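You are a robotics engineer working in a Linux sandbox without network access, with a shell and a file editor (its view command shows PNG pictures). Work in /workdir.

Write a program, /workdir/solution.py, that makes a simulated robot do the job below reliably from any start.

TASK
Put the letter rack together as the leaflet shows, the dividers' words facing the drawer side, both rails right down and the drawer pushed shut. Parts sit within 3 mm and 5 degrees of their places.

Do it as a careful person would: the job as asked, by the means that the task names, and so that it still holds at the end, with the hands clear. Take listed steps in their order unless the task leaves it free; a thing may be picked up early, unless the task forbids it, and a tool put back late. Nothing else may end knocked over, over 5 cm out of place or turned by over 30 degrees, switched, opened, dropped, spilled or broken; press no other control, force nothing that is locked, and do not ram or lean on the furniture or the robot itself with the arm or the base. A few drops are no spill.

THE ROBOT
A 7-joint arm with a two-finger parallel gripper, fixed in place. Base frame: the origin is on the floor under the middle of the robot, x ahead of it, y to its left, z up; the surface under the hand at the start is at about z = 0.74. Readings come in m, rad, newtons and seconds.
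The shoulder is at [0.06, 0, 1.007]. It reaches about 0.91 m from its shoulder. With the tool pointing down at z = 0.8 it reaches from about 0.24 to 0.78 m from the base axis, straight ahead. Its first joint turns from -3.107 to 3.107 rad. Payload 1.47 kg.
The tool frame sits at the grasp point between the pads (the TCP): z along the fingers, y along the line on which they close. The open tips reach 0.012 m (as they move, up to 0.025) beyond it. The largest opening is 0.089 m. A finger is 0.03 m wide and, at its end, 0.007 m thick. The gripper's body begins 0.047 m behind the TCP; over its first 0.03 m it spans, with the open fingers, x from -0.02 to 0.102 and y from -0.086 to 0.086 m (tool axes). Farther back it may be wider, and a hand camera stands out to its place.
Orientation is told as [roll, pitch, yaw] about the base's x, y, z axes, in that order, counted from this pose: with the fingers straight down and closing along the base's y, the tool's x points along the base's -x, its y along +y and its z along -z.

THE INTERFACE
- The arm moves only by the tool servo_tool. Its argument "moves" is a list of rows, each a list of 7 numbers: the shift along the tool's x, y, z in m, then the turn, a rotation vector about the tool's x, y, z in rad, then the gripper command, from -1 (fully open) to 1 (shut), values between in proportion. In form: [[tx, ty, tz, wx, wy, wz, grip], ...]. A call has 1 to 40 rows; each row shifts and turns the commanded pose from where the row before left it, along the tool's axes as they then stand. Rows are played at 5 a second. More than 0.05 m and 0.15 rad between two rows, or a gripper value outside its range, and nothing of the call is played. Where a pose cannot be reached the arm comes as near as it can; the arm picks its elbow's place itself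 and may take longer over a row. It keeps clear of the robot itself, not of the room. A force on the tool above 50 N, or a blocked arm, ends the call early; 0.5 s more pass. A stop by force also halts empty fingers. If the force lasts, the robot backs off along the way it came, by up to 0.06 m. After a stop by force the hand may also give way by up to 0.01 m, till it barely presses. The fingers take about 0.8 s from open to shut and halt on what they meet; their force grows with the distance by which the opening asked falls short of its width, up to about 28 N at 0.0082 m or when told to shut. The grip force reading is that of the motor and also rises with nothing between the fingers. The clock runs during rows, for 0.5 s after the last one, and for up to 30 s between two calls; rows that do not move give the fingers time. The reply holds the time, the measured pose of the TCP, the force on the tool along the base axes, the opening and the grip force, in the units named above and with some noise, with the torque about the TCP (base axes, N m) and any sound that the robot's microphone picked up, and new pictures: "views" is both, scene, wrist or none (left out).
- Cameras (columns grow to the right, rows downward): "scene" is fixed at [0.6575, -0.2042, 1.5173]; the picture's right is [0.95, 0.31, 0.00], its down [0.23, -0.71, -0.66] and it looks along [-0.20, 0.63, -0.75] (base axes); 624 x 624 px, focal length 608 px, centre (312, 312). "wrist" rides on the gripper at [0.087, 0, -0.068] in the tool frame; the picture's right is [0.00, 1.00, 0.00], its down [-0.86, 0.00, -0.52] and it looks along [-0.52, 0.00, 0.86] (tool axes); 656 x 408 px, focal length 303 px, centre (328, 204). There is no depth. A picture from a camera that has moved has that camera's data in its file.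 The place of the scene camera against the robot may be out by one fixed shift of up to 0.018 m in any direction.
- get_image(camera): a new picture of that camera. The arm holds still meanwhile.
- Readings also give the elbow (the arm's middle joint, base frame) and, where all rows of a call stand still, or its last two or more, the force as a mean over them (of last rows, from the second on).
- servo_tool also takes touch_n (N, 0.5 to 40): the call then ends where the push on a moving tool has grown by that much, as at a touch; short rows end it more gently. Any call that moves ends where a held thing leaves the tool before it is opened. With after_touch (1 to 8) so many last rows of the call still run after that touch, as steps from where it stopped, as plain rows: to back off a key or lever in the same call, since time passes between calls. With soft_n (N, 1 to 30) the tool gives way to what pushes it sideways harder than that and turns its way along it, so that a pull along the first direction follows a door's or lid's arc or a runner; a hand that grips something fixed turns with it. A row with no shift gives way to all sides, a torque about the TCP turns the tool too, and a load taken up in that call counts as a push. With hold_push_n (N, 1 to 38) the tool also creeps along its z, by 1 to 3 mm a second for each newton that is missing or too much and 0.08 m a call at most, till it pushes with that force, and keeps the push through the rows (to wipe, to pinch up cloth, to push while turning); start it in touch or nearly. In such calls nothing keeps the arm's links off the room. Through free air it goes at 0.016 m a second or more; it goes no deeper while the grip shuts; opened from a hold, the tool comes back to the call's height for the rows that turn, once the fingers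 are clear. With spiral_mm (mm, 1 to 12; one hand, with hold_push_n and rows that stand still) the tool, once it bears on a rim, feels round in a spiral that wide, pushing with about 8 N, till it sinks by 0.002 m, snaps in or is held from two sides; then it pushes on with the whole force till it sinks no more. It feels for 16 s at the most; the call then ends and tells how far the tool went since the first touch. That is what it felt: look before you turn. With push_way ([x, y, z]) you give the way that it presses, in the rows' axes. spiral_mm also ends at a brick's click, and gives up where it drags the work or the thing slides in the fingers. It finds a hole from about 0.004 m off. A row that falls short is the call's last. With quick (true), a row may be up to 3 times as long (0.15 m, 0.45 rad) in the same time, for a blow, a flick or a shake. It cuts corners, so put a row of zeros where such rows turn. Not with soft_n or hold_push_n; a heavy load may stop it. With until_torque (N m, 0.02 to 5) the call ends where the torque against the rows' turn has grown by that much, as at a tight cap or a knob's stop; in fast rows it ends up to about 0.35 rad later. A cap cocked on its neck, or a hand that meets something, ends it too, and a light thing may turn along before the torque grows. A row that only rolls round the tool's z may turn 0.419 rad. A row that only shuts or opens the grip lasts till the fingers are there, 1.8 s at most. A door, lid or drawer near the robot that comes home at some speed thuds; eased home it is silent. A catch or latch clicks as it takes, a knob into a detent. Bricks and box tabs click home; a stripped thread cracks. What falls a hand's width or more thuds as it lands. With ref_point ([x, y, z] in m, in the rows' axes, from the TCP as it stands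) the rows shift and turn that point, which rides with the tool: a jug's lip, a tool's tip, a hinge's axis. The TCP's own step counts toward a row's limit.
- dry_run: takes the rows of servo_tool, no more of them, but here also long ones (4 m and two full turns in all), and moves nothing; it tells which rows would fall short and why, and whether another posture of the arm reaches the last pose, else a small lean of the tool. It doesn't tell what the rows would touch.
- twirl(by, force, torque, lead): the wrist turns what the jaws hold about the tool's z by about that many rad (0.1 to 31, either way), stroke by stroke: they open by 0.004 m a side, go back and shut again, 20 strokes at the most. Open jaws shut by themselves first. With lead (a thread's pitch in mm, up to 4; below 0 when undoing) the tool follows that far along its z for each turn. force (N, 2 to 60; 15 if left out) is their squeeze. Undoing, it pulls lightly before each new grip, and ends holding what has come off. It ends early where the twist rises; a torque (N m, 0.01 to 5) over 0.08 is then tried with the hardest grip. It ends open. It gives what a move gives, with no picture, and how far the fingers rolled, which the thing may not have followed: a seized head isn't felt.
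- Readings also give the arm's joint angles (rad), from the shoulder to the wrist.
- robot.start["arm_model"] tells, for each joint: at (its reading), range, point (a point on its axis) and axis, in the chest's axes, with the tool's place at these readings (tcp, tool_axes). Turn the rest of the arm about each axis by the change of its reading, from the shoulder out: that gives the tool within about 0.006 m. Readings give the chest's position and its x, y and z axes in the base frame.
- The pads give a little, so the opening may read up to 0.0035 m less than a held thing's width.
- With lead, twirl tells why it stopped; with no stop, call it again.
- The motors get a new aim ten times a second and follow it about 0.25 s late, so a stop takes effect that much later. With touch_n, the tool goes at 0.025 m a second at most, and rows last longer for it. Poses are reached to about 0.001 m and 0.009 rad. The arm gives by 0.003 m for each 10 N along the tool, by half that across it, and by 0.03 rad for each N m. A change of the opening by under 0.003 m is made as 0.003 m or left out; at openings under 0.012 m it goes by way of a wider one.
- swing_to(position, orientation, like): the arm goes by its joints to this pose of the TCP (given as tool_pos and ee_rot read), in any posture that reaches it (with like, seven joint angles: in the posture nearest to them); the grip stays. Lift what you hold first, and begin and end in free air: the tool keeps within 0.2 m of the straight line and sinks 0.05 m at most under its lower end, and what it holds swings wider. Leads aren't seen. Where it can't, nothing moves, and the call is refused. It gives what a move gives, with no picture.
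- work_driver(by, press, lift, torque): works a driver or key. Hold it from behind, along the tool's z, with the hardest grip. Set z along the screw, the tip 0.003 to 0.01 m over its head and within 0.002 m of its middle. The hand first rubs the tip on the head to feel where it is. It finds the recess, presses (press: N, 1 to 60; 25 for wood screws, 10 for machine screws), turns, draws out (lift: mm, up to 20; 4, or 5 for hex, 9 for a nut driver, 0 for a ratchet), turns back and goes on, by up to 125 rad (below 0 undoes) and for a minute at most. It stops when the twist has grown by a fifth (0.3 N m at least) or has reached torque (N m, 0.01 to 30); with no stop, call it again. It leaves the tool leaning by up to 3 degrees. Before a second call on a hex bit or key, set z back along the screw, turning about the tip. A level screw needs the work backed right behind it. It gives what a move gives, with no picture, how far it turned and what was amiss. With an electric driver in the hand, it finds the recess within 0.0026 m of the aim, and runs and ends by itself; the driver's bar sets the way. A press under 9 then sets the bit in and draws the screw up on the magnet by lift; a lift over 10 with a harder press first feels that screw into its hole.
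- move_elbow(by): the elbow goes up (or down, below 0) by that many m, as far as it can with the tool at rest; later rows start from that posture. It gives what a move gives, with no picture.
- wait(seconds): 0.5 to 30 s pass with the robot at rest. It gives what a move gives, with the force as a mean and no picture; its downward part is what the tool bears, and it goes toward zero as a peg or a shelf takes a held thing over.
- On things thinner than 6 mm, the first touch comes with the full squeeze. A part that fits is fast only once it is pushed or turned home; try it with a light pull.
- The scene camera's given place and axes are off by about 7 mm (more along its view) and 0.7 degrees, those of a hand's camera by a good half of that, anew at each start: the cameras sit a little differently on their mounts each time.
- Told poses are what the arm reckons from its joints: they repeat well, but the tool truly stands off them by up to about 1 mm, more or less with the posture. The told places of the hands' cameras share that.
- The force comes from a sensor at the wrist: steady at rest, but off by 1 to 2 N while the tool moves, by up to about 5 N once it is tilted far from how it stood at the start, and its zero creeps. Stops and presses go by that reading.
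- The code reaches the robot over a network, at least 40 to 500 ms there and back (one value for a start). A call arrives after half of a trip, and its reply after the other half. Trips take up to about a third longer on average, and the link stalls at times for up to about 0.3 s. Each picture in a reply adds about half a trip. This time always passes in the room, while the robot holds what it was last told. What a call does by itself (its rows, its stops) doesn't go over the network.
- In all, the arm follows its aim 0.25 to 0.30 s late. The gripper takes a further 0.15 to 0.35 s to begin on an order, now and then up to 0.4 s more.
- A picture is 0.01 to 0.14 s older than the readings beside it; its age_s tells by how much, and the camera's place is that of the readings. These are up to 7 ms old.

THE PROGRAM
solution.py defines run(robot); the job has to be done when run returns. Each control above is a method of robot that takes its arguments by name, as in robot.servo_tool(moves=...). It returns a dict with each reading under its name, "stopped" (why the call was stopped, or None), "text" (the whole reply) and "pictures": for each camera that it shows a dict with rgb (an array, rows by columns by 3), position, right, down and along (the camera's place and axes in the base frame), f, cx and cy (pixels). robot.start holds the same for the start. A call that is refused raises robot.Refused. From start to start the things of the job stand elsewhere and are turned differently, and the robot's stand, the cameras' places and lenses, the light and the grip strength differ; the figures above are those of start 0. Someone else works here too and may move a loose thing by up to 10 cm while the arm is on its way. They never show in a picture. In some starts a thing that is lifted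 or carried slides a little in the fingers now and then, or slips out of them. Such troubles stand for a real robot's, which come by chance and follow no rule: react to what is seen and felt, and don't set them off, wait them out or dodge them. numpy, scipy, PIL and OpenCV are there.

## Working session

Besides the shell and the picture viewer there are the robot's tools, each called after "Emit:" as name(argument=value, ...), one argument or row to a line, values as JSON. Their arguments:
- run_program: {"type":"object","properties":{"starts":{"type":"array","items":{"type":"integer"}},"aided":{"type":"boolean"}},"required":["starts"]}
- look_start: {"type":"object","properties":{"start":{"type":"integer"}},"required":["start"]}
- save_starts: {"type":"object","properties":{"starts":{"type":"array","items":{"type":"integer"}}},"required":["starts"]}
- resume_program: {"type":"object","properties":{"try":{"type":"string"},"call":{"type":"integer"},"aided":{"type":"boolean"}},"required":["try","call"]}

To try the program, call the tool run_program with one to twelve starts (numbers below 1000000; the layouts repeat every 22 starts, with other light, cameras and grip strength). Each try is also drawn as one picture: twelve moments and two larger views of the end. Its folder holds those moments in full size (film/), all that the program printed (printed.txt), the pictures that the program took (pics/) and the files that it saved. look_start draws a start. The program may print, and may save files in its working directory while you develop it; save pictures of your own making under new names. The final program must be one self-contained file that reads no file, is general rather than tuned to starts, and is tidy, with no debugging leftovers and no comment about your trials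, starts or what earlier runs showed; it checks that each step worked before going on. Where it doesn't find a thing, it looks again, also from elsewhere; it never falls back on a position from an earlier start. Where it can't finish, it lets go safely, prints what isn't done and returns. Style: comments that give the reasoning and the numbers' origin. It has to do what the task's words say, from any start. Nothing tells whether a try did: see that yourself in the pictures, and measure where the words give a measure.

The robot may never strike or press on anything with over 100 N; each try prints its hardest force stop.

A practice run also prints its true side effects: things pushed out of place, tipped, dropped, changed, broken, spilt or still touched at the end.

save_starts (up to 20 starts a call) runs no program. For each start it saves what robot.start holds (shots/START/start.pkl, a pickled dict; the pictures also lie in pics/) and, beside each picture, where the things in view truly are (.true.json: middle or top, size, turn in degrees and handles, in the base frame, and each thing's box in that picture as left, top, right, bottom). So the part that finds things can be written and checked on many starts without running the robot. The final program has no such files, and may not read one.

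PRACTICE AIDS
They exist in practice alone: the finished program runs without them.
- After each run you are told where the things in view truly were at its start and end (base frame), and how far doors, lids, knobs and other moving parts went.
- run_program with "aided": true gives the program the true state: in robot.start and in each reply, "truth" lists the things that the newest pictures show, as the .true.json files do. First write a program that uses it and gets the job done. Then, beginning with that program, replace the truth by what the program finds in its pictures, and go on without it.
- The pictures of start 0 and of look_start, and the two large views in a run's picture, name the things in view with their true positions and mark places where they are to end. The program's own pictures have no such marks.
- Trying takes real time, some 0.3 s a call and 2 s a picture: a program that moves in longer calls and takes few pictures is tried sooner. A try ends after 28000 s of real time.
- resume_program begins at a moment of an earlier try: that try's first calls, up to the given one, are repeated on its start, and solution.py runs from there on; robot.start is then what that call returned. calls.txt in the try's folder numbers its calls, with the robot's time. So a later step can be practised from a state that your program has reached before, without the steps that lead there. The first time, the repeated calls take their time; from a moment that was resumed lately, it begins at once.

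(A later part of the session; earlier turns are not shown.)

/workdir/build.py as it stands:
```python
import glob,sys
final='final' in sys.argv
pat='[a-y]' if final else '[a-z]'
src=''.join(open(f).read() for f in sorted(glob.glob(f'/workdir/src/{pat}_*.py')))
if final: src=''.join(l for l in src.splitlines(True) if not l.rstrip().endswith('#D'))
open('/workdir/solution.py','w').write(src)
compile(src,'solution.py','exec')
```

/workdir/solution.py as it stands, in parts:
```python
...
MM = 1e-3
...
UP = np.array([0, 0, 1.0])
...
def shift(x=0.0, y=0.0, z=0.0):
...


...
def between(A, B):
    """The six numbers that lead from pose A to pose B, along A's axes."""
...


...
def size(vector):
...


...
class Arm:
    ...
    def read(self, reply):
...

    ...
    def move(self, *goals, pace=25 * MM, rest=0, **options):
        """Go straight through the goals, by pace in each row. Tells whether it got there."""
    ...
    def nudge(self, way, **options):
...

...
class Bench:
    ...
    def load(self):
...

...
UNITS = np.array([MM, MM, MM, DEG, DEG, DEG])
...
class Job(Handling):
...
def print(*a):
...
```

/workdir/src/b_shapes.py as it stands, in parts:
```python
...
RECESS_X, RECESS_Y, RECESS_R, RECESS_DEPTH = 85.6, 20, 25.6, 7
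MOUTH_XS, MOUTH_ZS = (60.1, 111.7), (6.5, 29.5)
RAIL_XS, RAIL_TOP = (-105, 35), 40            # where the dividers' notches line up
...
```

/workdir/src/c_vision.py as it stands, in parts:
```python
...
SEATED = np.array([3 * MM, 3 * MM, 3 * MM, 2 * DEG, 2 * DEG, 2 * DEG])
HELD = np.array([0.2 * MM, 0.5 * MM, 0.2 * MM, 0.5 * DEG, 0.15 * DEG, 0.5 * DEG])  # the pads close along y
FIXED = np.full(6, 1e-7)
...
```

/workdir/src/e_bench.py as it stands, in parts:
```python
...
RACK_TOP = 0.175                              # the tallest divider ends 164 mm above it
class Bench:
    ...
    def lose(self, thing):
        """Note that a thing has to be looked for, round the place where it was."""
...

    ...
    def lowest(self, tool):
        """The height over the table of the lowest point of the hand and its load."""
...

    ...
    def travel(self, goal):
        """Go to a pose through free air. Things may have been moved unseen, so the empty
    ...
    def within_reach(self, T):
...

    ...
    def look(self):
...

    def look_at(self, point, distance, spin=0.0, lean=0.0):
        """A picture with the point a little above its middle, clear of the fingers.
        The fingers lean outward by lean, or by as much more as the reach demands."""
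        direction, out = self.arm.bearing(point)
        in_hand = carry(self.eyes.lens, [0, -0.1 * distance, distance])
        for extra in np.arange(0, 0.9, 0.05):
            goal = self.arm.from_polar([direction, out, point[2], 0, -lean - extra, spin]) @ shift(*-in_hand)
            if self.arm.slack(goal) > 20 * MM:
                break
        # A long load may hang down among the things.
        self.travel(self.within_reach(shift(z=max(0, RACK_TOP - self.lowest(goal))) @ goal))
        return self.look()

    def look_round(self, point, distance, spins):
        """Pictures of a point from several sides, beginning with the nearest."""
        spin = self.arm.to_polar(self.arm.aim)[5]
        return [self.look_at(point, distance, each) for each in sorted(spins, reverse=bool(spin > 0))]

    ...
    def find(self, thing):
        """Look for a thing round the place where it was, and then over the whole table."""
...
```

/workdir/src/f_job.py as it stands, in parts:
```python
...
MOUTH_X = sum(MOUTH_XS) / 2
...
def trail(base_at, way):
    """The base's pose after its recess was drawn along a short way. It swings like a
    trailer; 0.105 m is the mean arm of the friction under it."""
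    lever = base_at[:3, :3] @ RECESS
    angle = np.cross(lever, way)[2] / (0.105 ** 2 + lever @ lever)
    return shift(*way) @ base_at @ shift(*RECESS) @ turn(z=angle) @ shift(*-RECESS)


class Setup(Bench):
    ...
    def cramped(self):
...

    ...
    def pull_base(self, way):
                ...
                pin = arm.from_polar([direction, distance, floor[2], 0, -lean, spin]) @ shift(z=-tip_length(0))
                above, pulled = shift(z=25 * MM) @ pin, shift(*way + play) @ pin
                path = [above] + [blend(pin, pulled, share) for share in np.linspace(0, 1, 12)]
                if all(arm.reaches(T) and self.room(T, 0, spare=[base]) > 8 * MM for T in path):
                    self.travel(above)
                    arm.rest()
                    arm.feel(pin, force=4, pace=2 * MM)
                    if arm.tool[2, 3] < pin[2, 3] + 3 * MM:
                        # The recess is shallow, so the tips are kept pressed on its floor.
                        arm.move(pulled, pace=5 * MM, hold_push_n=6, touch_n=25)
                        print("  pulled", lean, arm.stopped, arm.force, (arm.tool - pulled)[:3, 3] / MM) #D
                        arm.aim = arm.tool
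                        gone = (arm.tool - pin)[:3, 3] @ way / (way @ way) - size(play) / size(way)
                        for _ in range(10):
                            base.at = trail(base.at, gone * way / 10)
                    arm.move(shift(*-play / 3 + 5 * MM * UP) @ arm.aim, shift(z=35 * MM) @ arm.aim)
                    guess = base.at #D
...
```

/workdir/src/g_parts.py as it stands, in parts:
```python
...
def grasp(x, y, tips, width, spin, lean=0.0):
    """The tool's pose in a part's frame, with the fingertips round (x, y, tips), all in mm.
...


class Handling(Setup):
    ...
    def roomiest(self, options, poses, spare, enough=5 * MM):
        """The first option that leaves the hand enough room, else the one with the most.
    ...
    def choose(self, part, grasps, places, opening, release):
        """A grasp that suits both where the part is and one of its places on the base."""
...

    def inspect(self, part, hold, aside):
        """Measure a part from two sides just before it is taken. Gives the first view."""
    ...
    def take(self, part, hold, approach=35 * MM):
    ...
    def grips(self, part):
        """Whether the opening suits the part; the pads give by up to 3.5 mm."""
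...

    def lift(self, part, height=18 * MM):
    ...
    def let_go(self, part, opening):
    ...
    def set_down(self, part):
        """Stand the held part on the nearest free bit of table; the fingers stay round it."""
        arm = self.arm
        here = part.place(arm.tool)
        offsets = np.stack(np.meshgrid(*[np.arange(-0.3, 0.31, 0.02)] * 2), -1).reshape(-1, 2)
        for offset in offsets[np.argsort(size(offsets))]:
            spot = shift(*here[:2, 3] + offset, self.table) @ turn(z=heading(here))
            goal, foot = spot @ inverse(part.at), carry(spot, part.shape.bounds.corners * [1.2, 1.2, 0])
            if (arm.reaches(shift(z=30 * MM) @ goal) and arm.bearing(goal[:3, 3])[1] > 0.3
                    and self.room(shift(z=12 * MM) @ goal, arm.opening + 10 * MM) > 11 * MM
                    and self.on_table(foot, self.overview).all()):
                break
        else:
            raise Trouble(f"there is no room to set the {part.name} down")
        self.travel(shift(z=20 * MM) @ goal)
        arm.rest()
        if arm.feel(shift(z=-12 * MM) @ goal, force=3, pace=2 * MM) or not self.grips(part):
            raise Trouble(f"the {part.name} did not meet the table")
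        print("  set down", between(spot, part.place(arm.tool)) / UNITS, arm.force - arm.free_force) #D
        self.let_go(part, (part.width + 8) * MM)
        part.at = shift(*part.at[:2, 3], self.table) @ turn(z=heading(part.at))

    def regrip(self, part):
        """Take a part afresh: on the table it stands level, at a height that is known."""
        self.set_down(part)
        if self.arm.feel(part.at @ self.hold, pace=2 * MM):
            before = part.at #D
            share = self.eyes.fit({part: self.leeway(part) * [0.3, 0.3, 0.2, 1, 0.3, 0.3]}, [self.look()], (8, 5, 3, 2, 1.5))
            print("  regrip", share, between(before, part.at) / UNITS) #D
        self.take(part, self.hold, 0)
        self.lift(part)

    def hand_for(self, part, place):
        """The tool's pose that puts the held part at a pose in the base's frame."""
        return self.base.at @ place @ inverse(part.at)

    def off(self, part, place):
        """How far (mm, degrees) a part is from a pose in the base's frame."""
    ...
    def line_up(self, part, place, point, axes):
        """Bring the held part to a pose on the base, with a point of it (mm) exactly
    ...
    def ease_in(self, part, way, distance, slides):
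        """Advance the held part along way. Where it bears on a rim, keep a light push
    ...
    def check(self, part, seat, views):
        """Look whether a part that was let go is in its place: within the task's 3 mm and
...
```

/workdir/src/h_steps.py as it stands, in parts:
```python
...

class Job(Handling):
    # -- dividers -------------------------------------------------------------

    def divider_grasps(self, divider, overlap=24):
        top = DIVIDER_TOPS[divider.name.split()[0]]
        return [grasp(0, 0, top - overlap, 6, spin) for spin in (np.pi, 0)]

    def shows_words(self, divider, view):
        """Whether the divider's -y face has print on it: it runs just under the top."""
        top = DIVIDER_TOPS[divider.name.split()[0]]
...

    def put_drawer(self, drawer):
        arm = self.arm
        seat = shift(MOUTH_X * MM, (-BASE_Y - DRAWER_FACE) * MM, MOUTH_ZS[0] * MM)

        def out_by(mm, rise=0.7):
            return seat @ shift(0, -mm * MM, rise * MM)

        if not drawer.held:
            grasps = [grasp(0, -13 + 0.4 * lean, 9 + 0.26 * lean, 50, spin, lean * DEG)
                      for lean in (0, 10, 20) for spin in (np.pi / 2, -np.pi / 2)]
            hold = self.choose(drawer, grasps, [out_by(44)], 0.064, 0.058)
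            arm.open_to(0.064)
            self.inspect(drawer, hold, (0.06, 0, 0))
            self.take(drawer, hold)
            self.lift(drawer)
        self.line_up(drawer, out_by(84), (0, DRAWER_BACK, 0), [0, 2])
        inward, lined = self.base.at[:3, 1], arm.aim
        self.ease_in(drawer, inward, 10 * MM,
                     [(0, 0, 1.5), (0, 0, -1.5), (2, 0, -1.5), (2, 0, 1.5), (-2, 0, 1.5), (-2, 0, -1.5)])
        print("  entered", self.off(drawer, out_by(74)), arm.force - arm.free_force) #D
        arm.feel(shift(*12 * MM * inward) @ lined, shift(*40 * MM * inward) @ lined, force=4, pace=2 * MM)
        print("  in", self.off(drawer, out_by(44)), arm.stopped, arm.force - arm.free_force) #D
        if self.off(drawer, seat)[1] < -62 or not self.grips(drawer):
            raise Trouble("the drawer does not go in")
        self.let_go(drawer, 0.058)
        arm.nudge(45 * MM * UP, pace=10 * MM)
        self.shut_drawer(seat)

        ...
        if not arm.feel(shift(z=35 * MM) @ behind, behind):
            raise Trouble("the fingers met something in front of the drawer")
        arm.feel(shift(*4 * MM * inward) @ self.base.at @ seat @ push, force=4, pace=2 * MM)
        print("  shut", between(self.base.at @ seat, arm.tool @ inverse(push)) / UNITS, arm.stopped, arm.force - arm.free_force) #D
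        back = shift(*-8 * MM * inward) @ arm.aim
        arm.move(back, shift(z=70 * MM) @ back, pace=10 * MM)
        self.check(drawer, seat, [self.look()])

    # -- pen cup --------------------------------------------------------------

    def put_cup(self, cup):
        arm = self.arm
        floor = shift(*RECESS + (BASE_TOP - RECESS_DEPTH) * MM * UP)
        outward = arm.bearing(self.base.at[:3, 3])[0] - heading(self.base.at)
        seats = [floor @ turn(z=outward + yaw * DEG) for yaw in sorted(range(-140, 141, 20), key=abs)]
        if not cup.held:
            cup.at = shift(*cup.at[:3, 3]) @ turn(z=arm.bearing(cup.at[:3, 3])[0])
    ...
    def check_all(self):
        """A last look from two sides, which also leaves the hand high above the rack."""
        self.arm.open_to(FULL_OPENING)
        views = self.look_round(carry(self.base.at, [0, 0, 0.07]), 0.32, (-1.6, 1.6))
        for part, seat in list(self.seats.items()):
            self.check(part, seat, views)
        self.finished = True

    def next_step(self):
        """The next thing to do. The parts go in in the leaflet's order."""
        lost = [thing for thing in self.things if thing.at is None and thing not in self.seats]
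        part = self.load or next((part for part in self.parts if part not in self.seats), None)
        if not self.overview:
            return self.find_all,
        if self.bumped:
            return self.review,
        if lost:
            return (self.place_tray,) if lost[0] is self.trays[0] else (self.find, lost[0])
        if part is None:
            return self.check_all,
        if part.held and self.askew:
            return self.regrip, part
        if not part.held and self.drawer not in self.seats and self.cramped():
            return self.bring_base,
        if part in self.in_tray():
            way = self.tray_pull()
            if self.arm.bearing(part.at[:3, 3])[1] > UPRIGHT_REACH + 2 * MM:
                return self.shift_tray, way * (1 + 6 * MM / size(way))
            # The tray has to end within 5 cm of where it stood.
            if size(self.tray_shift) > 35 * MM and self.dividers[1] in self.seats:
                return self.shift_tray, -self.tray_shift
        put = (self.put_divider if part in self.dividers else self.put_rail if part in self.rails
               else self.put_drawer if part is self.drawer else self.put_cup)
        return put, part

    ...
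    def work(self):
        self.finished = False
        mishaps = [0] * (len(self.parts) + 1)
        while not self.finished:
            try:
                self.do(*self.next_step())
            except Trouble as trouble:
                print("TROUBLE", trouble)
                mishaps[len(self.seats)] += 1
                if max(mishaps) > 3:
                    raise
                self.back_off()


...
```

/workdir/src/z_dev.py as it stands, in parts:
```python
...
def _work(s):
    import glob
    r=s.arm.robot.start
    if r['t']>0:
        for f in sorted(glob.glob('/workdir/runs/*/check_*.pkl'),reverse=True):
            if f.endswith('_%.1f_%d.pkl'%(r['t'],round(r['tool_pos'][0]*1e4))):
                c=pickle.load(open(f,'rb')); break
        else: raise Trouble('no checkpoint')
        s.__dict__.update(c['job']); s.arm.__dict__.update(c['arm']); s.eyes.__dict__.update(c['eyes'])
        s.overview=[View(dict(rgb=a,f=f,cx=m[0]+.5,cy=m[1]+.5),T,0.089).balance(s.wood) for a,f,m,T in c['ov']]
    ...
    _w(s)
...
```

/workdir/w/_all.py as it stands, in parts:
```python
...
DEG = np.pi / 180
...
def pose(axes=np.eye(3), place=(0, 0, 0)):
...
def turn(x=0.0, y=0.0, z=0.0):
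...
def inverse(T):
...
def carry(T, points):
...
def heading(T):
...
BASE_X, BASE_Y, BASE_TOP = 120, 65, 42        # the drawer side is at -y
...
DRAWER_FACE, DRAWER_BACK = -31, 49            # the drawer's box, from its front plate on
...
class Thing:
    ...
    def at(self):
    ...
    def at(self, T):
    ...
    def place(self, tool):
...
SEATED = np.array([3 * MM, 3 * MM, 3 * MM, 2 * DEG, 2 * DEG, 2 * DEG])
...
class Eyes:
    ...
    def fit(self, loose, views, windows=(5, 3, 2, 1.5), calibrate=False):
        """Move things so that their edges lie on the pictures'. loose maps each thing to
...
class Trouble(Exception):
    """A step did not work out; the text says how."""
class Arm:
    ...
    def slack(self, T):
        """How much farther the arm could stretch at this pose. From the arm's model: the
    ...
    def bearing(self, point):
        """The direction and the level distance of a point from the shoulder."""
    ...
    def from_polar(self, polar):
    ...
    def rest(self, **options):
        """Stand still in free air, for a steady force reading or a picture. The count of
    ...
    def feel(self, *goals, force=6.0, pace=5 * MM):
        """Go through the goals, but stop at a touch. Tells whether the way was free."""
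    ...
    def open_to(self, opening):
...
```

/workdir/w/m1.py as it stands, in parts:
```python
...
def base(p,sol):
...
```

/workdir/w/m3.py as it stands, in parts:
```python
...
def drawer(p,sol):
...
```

```bash
cd /workdir && python - <<'E'
p='/workdir/src/b_shapes.py'; s=open(p).read()
s=s.replace("MOUTH_XS, MOUTH_ZS = (60.1, 111.7), (6.5, 29.5)","MOUTH_XS, MOUTH_ZS = (59.9, 111.5), (7.5, 30.5)")
open(p,'w').write(s)
p='/workdir/src/c_vision.py'; s=open(p).read()
s=s.replace("HELD = np.array([0.2 * MM, 0.5 * MM, 0.2 * MM,","HELD = np.array([1 * MM, 0.5 * MM, 0.2 * MM,")
open(p,'w').write(s)
p='/workdir/src/f_job.py'; s=open(p).read()
a=s.index("                        # The recess is shallow"); b=s.index("                        gone = ")
s=s[:a]+"                        self.drag(pulled)\n"+s[b:]
s+='''
    def drag(self, goal):
        """Pull on to the goal. The recess is shallow, so the tips are kept pressed on its
        floor. The base slides at about 10 N; a brief jolt is no reason to end, a standstill is."""
        arm = self.arm
        while True:
            start = arm.tool
            there = arm.move(shift(*(goal - arm.aim)[:2, 3]) @ arm.aim, pace=5 * MM, hold_push_n=6, touch_n=25)
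            print("  pulled", arm.stopped and arm.stopped[:50], arm.force, (arm.tool - start)[:3, 3] / MM) #D
            arm.aim = arm.tool
            if there or size((arm.tool - start)[:2, 3]) < 3 * MM:
                return
'''
open(p,'w').write(s)
E
python build.py; cat >> solution.py <<'E'

def _exp(s,goal):
    arm=s.arm; v=eval(open('/workdir/w/var.txt').read())
    start0=arm.tool
    if v.get('pre'): arm.nudge(-v['pre']*MM*UP,pace=1*MM,rest=2); print('preload',arm.force)
    n=0
    while n<15:
        start=arm.tool; n+=1
        there=arm.move(shift(*(goal-arm.aim)[:2,3])@arm.aim,pace=v['pace']*MM,**v['opt'])
        print('  pulled',arm.stopped and arm.stopped[:50],arm.force,arm.opening,(arm.tool-start)[:3,3]/MM)
        if there: break
        arm.aim=arm.tool
        if v.get('pre'): arm.nudge(-v['pre']*MM*UP,pace=1*MM,rest=2); print('preload',arm.force)
    arm.aim=arm.tool
Job.drag=_exp
_ns=Job.next_step
def _n2(s):
    st=_ns(s)
    if st[0]!=s.bring_base: s.finished=True; return (lambda:None,)
    return st
Job.next_step=_n2
E
echo "dict(pace=5,opt=dict(hold_push_n=3,touch_n=20))" > w/var.txt
```

```text
(no output)
```

Emit:
resume_program(
  try="013_start34",
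  call=12,
)

```text
start 34: the program ran to its end; ended at 40 s after 0 calls; force stops 0; side effects: none; picture: runs/014_start34/film.png
truly, at the start (base frame, m): letter rack base middle [0.537, 0.468, 0.761], turned 99.0 degrees; red divider middle [0.255, 0.621, 0.784], turned -52.0 degrees; yellow divider middle [0.211, 0.587, 0.794], turned -52.0 degrees; green divider middle [0.341, 0.689, 0.804], turned -52.0 degrees; blue divider middle [0.298, 0.655, 0.814], turned -52.0 degrees; notched rail middle [0.654, 0.294, 0.766], turned 31.0 degrees; notched rail middle [0.68, 0.252, 0.766], turned 31.0 degrees; pen cup middle [0.791, 0.232, 0.783], turned -59.0 degrees; stamp drawer middle [0.685, 0.167, 0.759], turned -59.0 degrees; fittings tray middle [0.703, 0.242, 0.749], turned -59.0 degrees
truly, at the end (base frame, m): letter rack base middle [0.537, 0.468, 0.761], turned 99.0 degrees; red divider middle [0.255, 0.621, 0.784], turned -52.0 degrees; yellow divider middle [0.211, 0.587, 0.794], turned -52.0 degrees; green divider middle [0.341, 0.689, 0.804], turned -52.0 degrees; blue divider middle [0.298, 0.655, 0.814], turned -52.0 degrees; notched rail middle [0.654, 0.294, 0.766], turned 31.0 degrees; notched rail middle [0.68, 0.252, 0.766], turned 31.0 degrees; pen cup middle [0.791, 0.232, 0.783], turned -59.0 degrees; stamp drawer middle [0.685, 0.167, 0.759], turned -59.0 degrees; leaflet middle [0.713, 0.645, 0.873], turned -42.0 degrees; divider tray middle [0.286, 0.646, 0.749], turned -52.0 degrees; fittings tray middle [0.703, 0.242, 0.749], turned -59.0 degrees
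```

```bash
cd /workdir && d=$(ls -d runs/* | tail -1); echo $d; cut -c1-150 $d/dev.txt | grep -v spot | tail -40
```

```text
runs/014_start34
  0 Not done: no checkpoint
  0 real 0 cpu 1 sim 39
```

```bash
cd /workdir && python - <<'E'
p='/workdir/src/z_dev.py'; s=open(p).read()
a=s.index("        for f in sorted(glob.glob('/workdir/runs/*/check_"); b=s.index("        s.__dict__.update(c['job'])")
s=s[:a]+'''        run_,call_=open('/workdir/w/resume.txt').read().split()
        t_=[l.split()[-1] for l in open(f'/workdir/runs/{run_}/dev.txt') if 'STEP' in l and l.split()[0]==call_][-1]
        c=pickle.load(open(sorted(glob.glob(f'/workdir/runs/{run_}/check_{float(t_):.1f}_*.pkl'))[0],'rb'))
        print('resumed',run_,call_,t_,r['t'],between(c['arm']['aim'],s.arm.tool)/UNITS)
'''+s[b:]
open(p,'w').write(s)
E
sed -n '/^def _exp/,$p' solution.py > w/exp1.py; python build.py; cat w/exp1.py >> solution.py; echo "013_start34 12" > w/resume.txt
```

```text
(no output)
```

Emit:
resume_program(
  try="013_start34",
  call=12,
)

```text
start 34: the program ran to its end; ended at 115 s after 29 calls; force stops 0; side effects: none; picture: runs/015_start34/film.png
truly, at the start (base frame, m): letter rack base middle [0.537, 0.468, 0.761], turned 99.0 degrees; red divider middle [0.255, 0.621, 0.784], turned -52.0 degrees; yellow divider middle [0.211, 0.587, 0.794], turned -52.0 degrees; green divider middle [0.341, 0.689, 0.804], turned -52.0 degrees; blue divider middle [0.298, 0.655, 0.814], turned -52.0 degrees; notched rail middle [0.654, 0.294, 0.766], turned 31.0 degrees; notched rail middle [0.68, 0.252, 0.766], turned 31.0 degrees; pen cup middle [0.791, 0.232, 0.783], turned -59.0 degrees; stamp drawer middle [0.685, 0.167, 0.759], turned -59.0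 degrees; fittings tray middle [0.703, 0.242, 0.749], turned -59.0 degrees
truly, at the end (base frame, m): letter rack base middle [0.349, 0.257, 0.761], turned -160.0 degrees; red divider middle [0.255, 0.621, 0.784], turned -52.0 degrees; yellow divider middle [0.211, 0.587, 0.794], turned -52.0 degrees; green divider middle [0.341, 0.689, 0.804], turned -52.0 degrees; blue divider middle [0.298, 0.655, 0.814], turned -52.0 degrees; notched rail middle [0.654, 0.294, 0.766], turned 31.0 degrees; notched rail middle [0.68, 0.252, 0.766], turned 31.0 degrees; pen cup middle [0.791, 0.232, 0.783], turned -59.0 degrees; stamp drawer middle [0.685, 0.167, 0.759], turned -59.0 degrees; divider tray middle [0.286, 0.646, 0.749], turned -52.0 degrees
```

```bash
cd /workdir && d=$(ls -d runs/* | tail -1); echo $d; cut -c1-150 $d/dev.txt | grep -v spot | tail -40
```

```text
runs/015_start34
  0 resumed 013_start34 12 39.2 39.2 [ 0.248 -0.315 -0.132 -0.048 -0.083  0.026]
  0 STEP bring_base t 39.2
  0   pull [-134. -162.    0.] cost 135
  5   pulled stopped in row 8: the force on the tool changed by [-1.  -0.8  2.4] 0.0 [-21.2 -20.9   0. ]
  6   pulled stopped in row 14: the force on the tool changed b [0.2 0.2 0.4] 0.0 [-34.2 -38.5   0.2]
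  7   pulled stopped in row 9: the force on the tool changed by [0.2 0.1 0.3] 0.0 [-19.4 -20.4  -0.1]
  8   pulled stopped in row 7: the force on the tool changed by [0.2 0.3 0.1] 0.0 [-11.4 -14.5   0.2]
  9   pulled stopped in row 5: the force on the tool changed by [-0.1  0.3  0. ] 0.0 [-7.1 -8.   0. ]
 10   pulled stopped in row 12: the force on the tool changed b [-1.  -1.3  2.9] 0.0 [-25.1 -34.4   0. ]
 11   pulled stopped in row 9: the force on the tool changed by [ 0.   0.2 -0.1] 0.0 [-14.  -19.9   0.1]
 12   pulled None [3.8 4.6 1.8] 0.0 [ -6.1 -10.8   0. ]
 15   against the guess [ 1.843 -7.194  0.193  0.061 -0.032  2.072]
 15 STEP bring_base t 77.9
 15   pull [-106. -193.    0.] cost 31
 20   pulled stopped in row 18: the force on the tool changed b [-0.4 -0.1  0.1] 0.0 [-35.  -64.5   0.1]
 21   pulled stopped in row 10: the force on the tool changed b [-0.4 -0.1 -0.1] 0.0 [-14.3 -27.9  -0.1]
 22   pulled stopped in row 12: the force on the tool changed b [-0.5 -0.4  0.9] 0.0 [-17.  -35.2   0.2]
 23   pulled stopped in row 10: the force on the tool changed b [0.7 0.8 0.4] 0.0 [-13.  -25.   -0.1]
 24   pulled stopped in row 6: the force on the tool changed by [-0.3 -0.3  0.2] 0.0 [ -4.7 -10.2   0.5]
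 25   pulled stopped in row 9: the force on the tool changed by [-0.1 -0.4 -0.1] 0.0 [-15.  -23.   -0.2]
 26   pulled None [4.9 5.6 3.2] 0.0 [ -7.8 -12.1   0.3]
 29   against the guess [-3.32  -2.818 -0.231  0.068  0.026  1.716]
 29 STEP <lambda> t 114.6
 29 real 65 cpu 4 sim 115
```

```bash
cd /workdir && echo "dict(pace=2.5,opt=dict(hold_push_n=4,touch_n=20))" > w/var.txt
```

```text
(no output)
```

Emit:
resume_program(
  try="013_start34",
  call=12,
)

```text
start 34: the program ran to its end; ended at 128 s after 26 calls; force stops 0; side effects: none; picture: runs/016_start34/film.png
truly, at the start (base frame, m): letter rack base middle [0.537, 0.468, 0.761], turned 99.0 degrees; red divider middle [0.255, 0.621, 0.784], turned -52.0 degrees; yellow divider middle [0.211, 0.587, 0.794], turned -52.0 degrees; green divider middle [0.341, 0.689, 0.804], turned -52.0 degrees; blue divider middle [0.298, 0.655, 0.814], turned -52.0 degrees; notched rail middle [0.654, 0.294, 0.766], turned 31.0 degrees; notched rail middle [0.68, 0.252, 0.766], turned 31.0 degrees; pen cup middle [0.791, 0.232, 0.783], turned -59.0 degrees; stamp drawer middle [0.685, 0.167, 0.759], turned -59.0 degrees; fittings tray middle [0.703, 0.242, 0.749], turned -59.0 degrees
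truly, at the end (base frame, m): letter rack base middle [0.363, 0.242, 0.761], turned -156.0 degrees; red divider middle [0.255, 0.621, 0.784], turned -52.0 degrees; yellow divider middle [0.211, 0.587, 0.794], turned -52.0 degrees; green divider middle [0.341, 0.689, 0.804], turned -52.0 degrees; blue divider middle [0.298, 0.655, 0.814], turned -52.0 degrees; notched rail middle [0.657, 0.294, 0.766], turned 31.0 degrees; notched rail middle [0.683, 0.251, 0.766], turned 31.0 degrees; pen cup middle [0.795, 0.231, 0.783], turned -59.0 degrees; stamp drawer middle [0.689, 0.167, 0.759], turned -58.0 degrees; divider tray middle [0.286, 0.646, 0.749], turned -52.0 degrees; fittings tray middle [0.706, 0.242, 0.749], turned -59.0 degrees
```

```bash
cd /workdir && d=$(ls -d runs/* | tail -1); echo $d; cut -c1-150 $d/dev.txt | grep -v spot | tail -40;  echo "dict(pace=5,pre=2,opt=dict(touch_n=20))" > w/var.txt
```

```text
runs/016_start34
  0 resumed 013_start34 12 39.2 39.2 [ 0.248 -0.315 -0.132 -0.048 -0.083  0.026]
  0 STEP bring_base t 39.2
  0   pull [-134. -162.    0.] cost 135
  5   pulled stopped in row 14: the force on the tool changed b [ 0.  -0.4  0.7] 0.0 [-19.5 -20.2  -0.2]
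  7   pulled stopped in row 24: the force on the tool changed b [-0.6 -0.5  1.5] 0.0 [ -95.1 -114.5    0.2]
  8   pulled None [6.2 5.  4.3] 0.0 [-21.6 -32.1   0. ]
 11   against the guess [ 0.851 -5.904  0.116  0.067 -0.037  3.233]
 11 STEP bring_base t 78.8
 11   pull [ -90. -212.    0.] cost 33
 17   pulled stopped in row 15: the force on the tool changed b [0.1 0.  0.2] 0.0 [ -47.6 -119.2    0. ]
 18   pulled stopped in row 19: the force on the tool changed b [-0.2  0.  -0.2] 0.0 [-13.5 -33.3   0.3]
 19   pulled stopped in row 9: the force on the tool changed by [ 0.  -0.1 -0.1] 0.0 [ -3.6 -11.9  -0.3]
 20   pulled stopped in row 8: the force on the tool changed by [0.1 0.4 0.9] 0.0 [-1.9 -8.4  0.2]
 21   pulled stopped in row 16: the force on the tool changed b [0.3 0.3 0.1] 0.0 [-12.1 -26.    0.1]
 22   pulled stopped in row 11: the force on the tool changed b [ 0.1 -0.1  0.4] 0.0 [ -6.1 -12.4   0.1]
 23   pulled None [4.6 8.6 5.6] 0.0 [-3.1 -5.7  0.1]
 26   against the guess [-4.136 -1.451 -0.119  0.084 -0.006  1.959]
 26 STEP <lambda> t 127.6
 26 real 84 cpu 4 sim 128
```

Emit:
resume_program(
  try="013_start34",
  call=12,
)

```text
start 34: the program ran to its end; ended at 121 s after 32 calls; force stops 0; side effects: none; picture: runs/017_start34/film.png
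truly, at the start (base frame, m): letter rack base middle [0.537, 0.468, 0.761], turned 99.0 degrees; red divider middle [0.255, 0.621, 0.784], turned -52.0 degrees; yellow divider middle [0.211, 0.587, 0.794], turned -52.0 degrees; green divider middle [0.341, 0.689, 0.804], turned -52.0 degrees; blue divider middle [0.298, 0.655, 0.814], turned -52.0 degrees; notched rail middle [0.654, 0.294, 0.766], turned 31.0 degrees; notched rail middle [0.68, 0.252, 0.766], turned 31.0 degrees; pen cup middle [0.791, 0.232, 0.783], turned -59.0 degrees; stamp drawer middle [0.685, 0.167, 0.759], turned -59.0 degrees; fittings tray middle [0.703, 0.242, 0.749], turned -59.0 degrees
truly, at the end (base frame, m): letter rack base middle [0.377, 0.262, 0.761], turned -158.0 degrees; red divider middle [0.255, 0.621, 0.784], turned -52.0 degrees; yellow divider middle [0.211, 0.587, 0.794], turned -52.0 degrees; green divider middle [0.341, 0.689, 0.804], turned -52.0 degrees; blue divider middle [0.298, 0.655, 0.814], turned -52.0 degrees; notched rail middle [0.655, 0.294, 0.766], turned 31.0 degrees; notched rail middle [0.681, 0.252, 0.766], turned 31.0 degrees; pen cup middle [0.792, 0.232, 0.783], turned -59.0 degrees; stamp drawer middle [0.686, 0.167, 0.759], turned -59.0 degrees; fittings tray middle [0.704, 0.242, 0.749], turned -59.0 degrees; divider tray middle [0.286, 0.646, 0.749], turned -52.0 degrees
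```

```bash
cd /workdir && d=$(ls -d runs/* | tail -1); echo $d; cut -c1-150 $d/dev.txt | grep -v spot | tail -40
```

```text
runs/017_start34
  0 resumed 013_start34 12 39.2 39.2 [ 0.248 -0.315 -0.132 -0.048 -0.083  0.026]
  0 STEP bring_base t 39.2
  0   pull [-134. -162.    0.] cost 135
  5 preload [-0.81 -1.    3.55]
  6   pulled stopped in row 7: the force on the tool changed by [-0.8 -0.6  1.6] 0.0 [-16.3 -17.2   0.1]
  7 preload [-0.94 -1.01  3.12]
  8   pulled None [4.8 4.8 4.2] 0.0 [-122.6 -152.2   -0.1]
 11   against the guess [ 1.262 -4.678  0.396  0.07  -0.032  2.632]
 11 STEP bring_base t 70.9
 11   pull [ -90. -212.    0.] cost 32
 16 preload [-1.39 -2.44  7.04]
 17   pulled stopped in row 8: the force on the tool changed by [0.  0.2 0.1] 0.0 [-10.4 -21.1   0.3]
 18 preload [-1.02 -1.38  4.55]
 19   pulled stopped in row 13: the force on the tool changed b [-1.4 -0.2  3. ] 0.0 [-19.5 -48.1  -0.1]
 20 preload [-2.9  -3.23 11.09]
 21   pulled stopped in row 5: the force on the tool changed by [-0.1  0.  -0.1] 0.0 [-3.9 -9.4  0.2]
 22 preload [-1.56 -1.61  5.55]
 23   pulled stopped in row 17: the force on the tool changed b [ 0.1  0.2 -0.1] 0.0 [-24.1 -63.2   0.5]
 24 preload [-1.03 -0.72  3.31]
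 25   pulled stopped in row 9: the force on the tool changed by [ 0.   0.1 -0.1] 0.0 [ -9.9 -26.8   1.5]
 26 preload [0.04 0.02 0.8 ]
 27   pulled stopped in row 5: the force on the tool changed by [ 0.   0.  -0.1] 0.0 [ -3.3 -10.2   2.5]
 28 preload [0.05 0.11 0.01]
 29   pulled None [-0.6  5.7 13.2] 0.0 [-20.7 -40.3   6.9]
 32   against the guess [-28.156 -15.356  -0.251   0.072  -0.003  -0.704]
 32 STEP <lambda> t 120.4
 32 real 73 cpu 4 sim 120
```

```bash
cd /workdir && python - <<'E'
p='/workdir/src/f_job.py'; s=open(p).read()
s=s.replace("0.105 m is","0.1 m is").replace("(0.105 ** 2","(0.1 ** 2").replace("pace=5 * MM, hold_push_n=6","pace=4 * MM, hold_push_n=6")
s=s.replace("size((arm.tool - start)[:2, 3]) < 3 * MM","size((arm.tool - start)[:2, 3]) < 2 * MM")
s=s.replace('''            print("  pulled", arm.stopped and arm.stopped[:50], arm.force, (arm.tool - start)[:3, 3] / MM) #D
''','''            print("    pulled", arm.stopped and arm.stopped[:50], arm.force, (arm.tool - start)[:3, 3] / MM) #D
''')
open(p,'w').write(s)

p='/workdir/src/e_bench.py'; s=open(p).read()
a=s.index("    def look_at(self"); b=s.index("    def look_round")
s=s[:a]+'''    def viewpoint(self, point, distance, spin, lean):
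        """The tool's pose that has the point a little above the picture's middle, clear of
        the fingers. These lean outward by lean, or by as much more as the reach demands."""
        direction, out = self.arm.bearing(point)
        in_hand = carry(self.eyes.lens, [0, -0.1 * distance, distance])
        for extra in np.arange(0, 0.9, 0.05):
            goal = self.arm.from_polar([direction, out, point[2], 0, -lean - extra, spin]) @ shift(*-in_hand)
            if self.arm.slack(goal) > 20 * MM:
                break
        # A long load may hang down among the things.
        return self.within_reach(shift(z=max(0, RACK_TOP - self.lowest(goal))) @ goal)

    def look_at(self, point, distance, spin=0.0, lean=0.0):
        self.travel(self.viewpoint(point, distance, spin, lean))
        return self.look()

    def look_from(self, point, distance, side):
        """A picture of a point, with the camera as far to one side of it as it can get."""
        goals = [self.viewpoint(point, distance, spin, lean)
                 for spin in np.arange(-2.4, 2.5, 0.3) for lean in (0, 0.2)]
        goals = [T for T in goals if self.arm.bearing(T[:3, 3])[1] > 0.27]
        self.travel(max(goals, key=lambda T: (T @ self.eyes.lens)[:3, 3] @ side))
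        return self.look()

'''+s[b:]
open(p,'w').write(s)

p='/workdir/src/g_parts.py'; s=open(p).read()
a=s.index("        self.travel(shift(z=20 * MM) @ goal)"); b=s.index("    def hand_for")
s=s[:a]+'''        self.travel(shift(z=20 * MM) @ goal)
        arm.rest()
        touched = not arm.feel(shift(z=-8 * MM) @ goal, force=3, pace=2 * MM)
        print("  set down", between(spot, part.place(arm.tool)) / UNITS, arm.force - arm.free_force) #D
        if not (touched and self.grips(part) and arm.tool[2, 3] < goal[2, 3] + 14 * MM):
            raise Trouble(f"the {part.name} did not meet the table")
        self.let_go(part, (part.width + 8) * MM)
        part.at = shift(*part.at[:2, 3], self.table) @ turn(z=heading(part.at))

    def regrip(self, part):
        """Take a part afresh: on the table it stands level, at a height that is known."""
        self.set_down(part)
        self.take(part, self.hold, 0)
        self.lift(part)

'''+s[b:]
open(p,'w').write(s)

p='/workdir/src/h_steps.py'; s=open(p).read()
a=s.index("    def put_drawer"); b=s.index("    # -- pen cup")
s=s[:a]+'''    def drawer_in_mouth(self):
        x, y, z = self.off(self.drawer, DRAWER_SEAT)[:3]
        return not self.drawer.held and abs(x) < 3 and -65 < y < 3

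    def put_drawer(self, drawer):
        """Hold the drawer by its sides near the front, and slide it half way in."""
        arm = self.arm

        def out_by(mm):
            """The drawer has 1 mm of play in height, and is held in the middle of that."""
            return DRAWER_SEAT @ shift(0, -mm * MM, 0.5 * MM)

        if not drawer.held:
            grasps = [grasp(0, -13 + 0.4 * lean, 9 + 0.26 * lean, 50, spin, lean * DEG)
                      for lean in (0, 10, 20) for spin in (np.pi / 2, -np.pi / 2)]
            hold = self.choose(drawer, grasps, [out_by(44)], 0.064, 0.058)
            arm.open_to(0.064)
            self.inspect(drawer, hold, (0.06, 0, 0))
            self.take(drawer, hold)
            self.lift(drawer)
        self.line_up(drawer, out_by(84), (0, DRAWER_BACK, 0), [0, 2])
        inward, lined = self.base.at[:3, 1], arm.aim
        try:
            self.ease_in(drawer, inward, 10 * MM,
                         [(0, 0, 1.5), (0, 0, -1.5), (2, 0, -1.5), (2, 0, 1.5), (-2, 0, 1.5), (-2, 0, -1.5)])
            print("  entered", self.off(drawer, out_by(74)), arm.force - arm.free_force) #D
            arm.nudge(30 * MM * inward, pace=2 * MM, soft_n=2, touch_n=8)
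            arm.aim = arm.tool
            print("  in", self.off(drawer, out_by(44)), arm.stopped, arm.force - arm.free_force) #D
            if self.off(drawer, DRAWER_SEAT)[1] < -58 or not self.grips(drawer):
                raise Trouble("the drawer does not go in")
        except Trouble:
            # Lifted from here, it would pry up the base.
            arm.move(shift(*-4 * MM * inward) @ lined, pace=2 * MM)
            raise
        self.let_go(drawer, 0.058)
        arm.nudge(45 * MM * UP, pace=10 * MM)

    def shut_drawer(self, drawer):
        """Push on the front plate with a fingertip on each side of the knob."""
        arm = self.arm
        inward, shut = self.base.at[:3, 1], self.base.at @ DRAWER_SEAT
        pushes = [grasp(0, DRAWER_FACE - 5 - 15, 13, 28, spin) for spin in (np.pi / 2, -np.pi / 2)]
        push = self.roomiest(pushes, lambda g: [(shut @ g, 0.028)], [drawer, self.base])
        arm.open_to(0.028)
        behind = shut @ shift(y=(self.off(drawer, DRAWER_SEAT)[1] - 8) * MM) @ push
        self.travel(shift(z=45 * MM) @ behind)
        if not arm.feel(behind):
            self.lose(drawer)
            raise Trouble("the fingers met something in front of the drawer")
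        arm.feel(shift(*4 * MM * inward) @ shut @ push, force=4, pace=2 * MM)
        print("  shut", between(shut, arm.tool @ inverse(push)) / UNITS, arm.stopped, arm.force - arm.free_force) #D
        back = shift(*-8 * MM * inward) @ arm.aim
        arm.move(back, shift(z=70 * MM) @ back, pace=10 * MM)
        self.check(drawer, DRAWER_SEAT, [self.look_at_front()])

    def look_at_front(self):
        front = carry(self.base.at, np.array([MOUTH_X / 2, -BASE_Y, BASE_TOP]) * MM)
        return self.look_from(front, 0.28, -self.base.at[:3, 1])

    def find_drawer(self, drawer):
        """Most of the drawer may be hidden in the base, so that is tried first."""
        if size(drawer.last - (self.base.at @ DRAWER_SEAT)[:3, 3]) < 0.08:
            views, found = [self.look_at_front()], []
            for out in range(0, 66, 5):
                drawer.at = self.base.at @ DRAWER_SEAT @ shift(y=-out * MM)
                found.append((self.eyes.fit({drawer: SEATED / [4, 1, 4, 2, 4, 4]}, views)[0], drawer.at))
            share, drawer.at = max(found, key=lambda entry: entry[0])
            print("  in the mouth", np.round([s for s, _ in found], 2)) #D
            if share > 0.55:
                return
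            drawer.at = None
        self.find(drawer)

'''+s[b:]
s=s.replace('''class Job(Handling):
''','''DRAWER_SEAT = shift(MOUTH_X * MM, (-BASE_Y - DRAWER_FACE) * MM, MOUTH_ZS[0] * MM)


class Job(Handling):
''')
s=s.replace("        views = self.look_round(carry(self.base.at, [0, 0, 0.07]), 0.32, (-1.6, 1.6))\n","        views = [self.look_at_front(), self.look_from(carry(self.base.at, [0, 0, 0.07]), 0.32, self.base.at[:3, 0])]\n")
s=s.replace('''            return (self.place_tray,) if lost[0] is self.trays[0] else (self.find, lost[0])
''','''            if lost[0] is self.trays[0]:
                return self.place_tray,
            return self.find_drawer if lost[0] is self.drawer else self.find, lost[0]
''')
s=s.replace('''        if not part.held and self.drawer not in self.seats and self.cramped():''','''        if part is self.drawer and self.drawer_in_mouth():
            return self.shut_drawer, part
        if not part.held and self.drawer not in self.seats and self.cramped():''')
s=s.replace("if max(mishaps) > 3:","if max(mishaps) > 4:")
s=s.replace('''                mishaps[len(self.seats)] += 1
''','''                mishaps[len(self.seats)] += 1 + 2 * ("to be seen" in str(trouble))
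''')
open(p,'w').write(s)
E
python build.py; cat > w/sum.sh <<'E'
#!/bin/bash
# sum.sh RUN : troubles and ends of all starts of a run
for d in /workdir/runs/$1_start*; do echo "== ${d##*/} $(grep -c 'STEP bring' $d/dev.txt) pulls; $(tail -1 $d/dev.txt)"; grep 'TROUBLE\|LOSE\|Not done\|found\|Error\|set down\|in the mouth' $d/dev.txt | sed 's/the commanded pose.*//; s/the force on the tool changed.*/touch/' | cut -c1-150; done
E
chmod +x w/sum.sh
```

```text
(no output)
```

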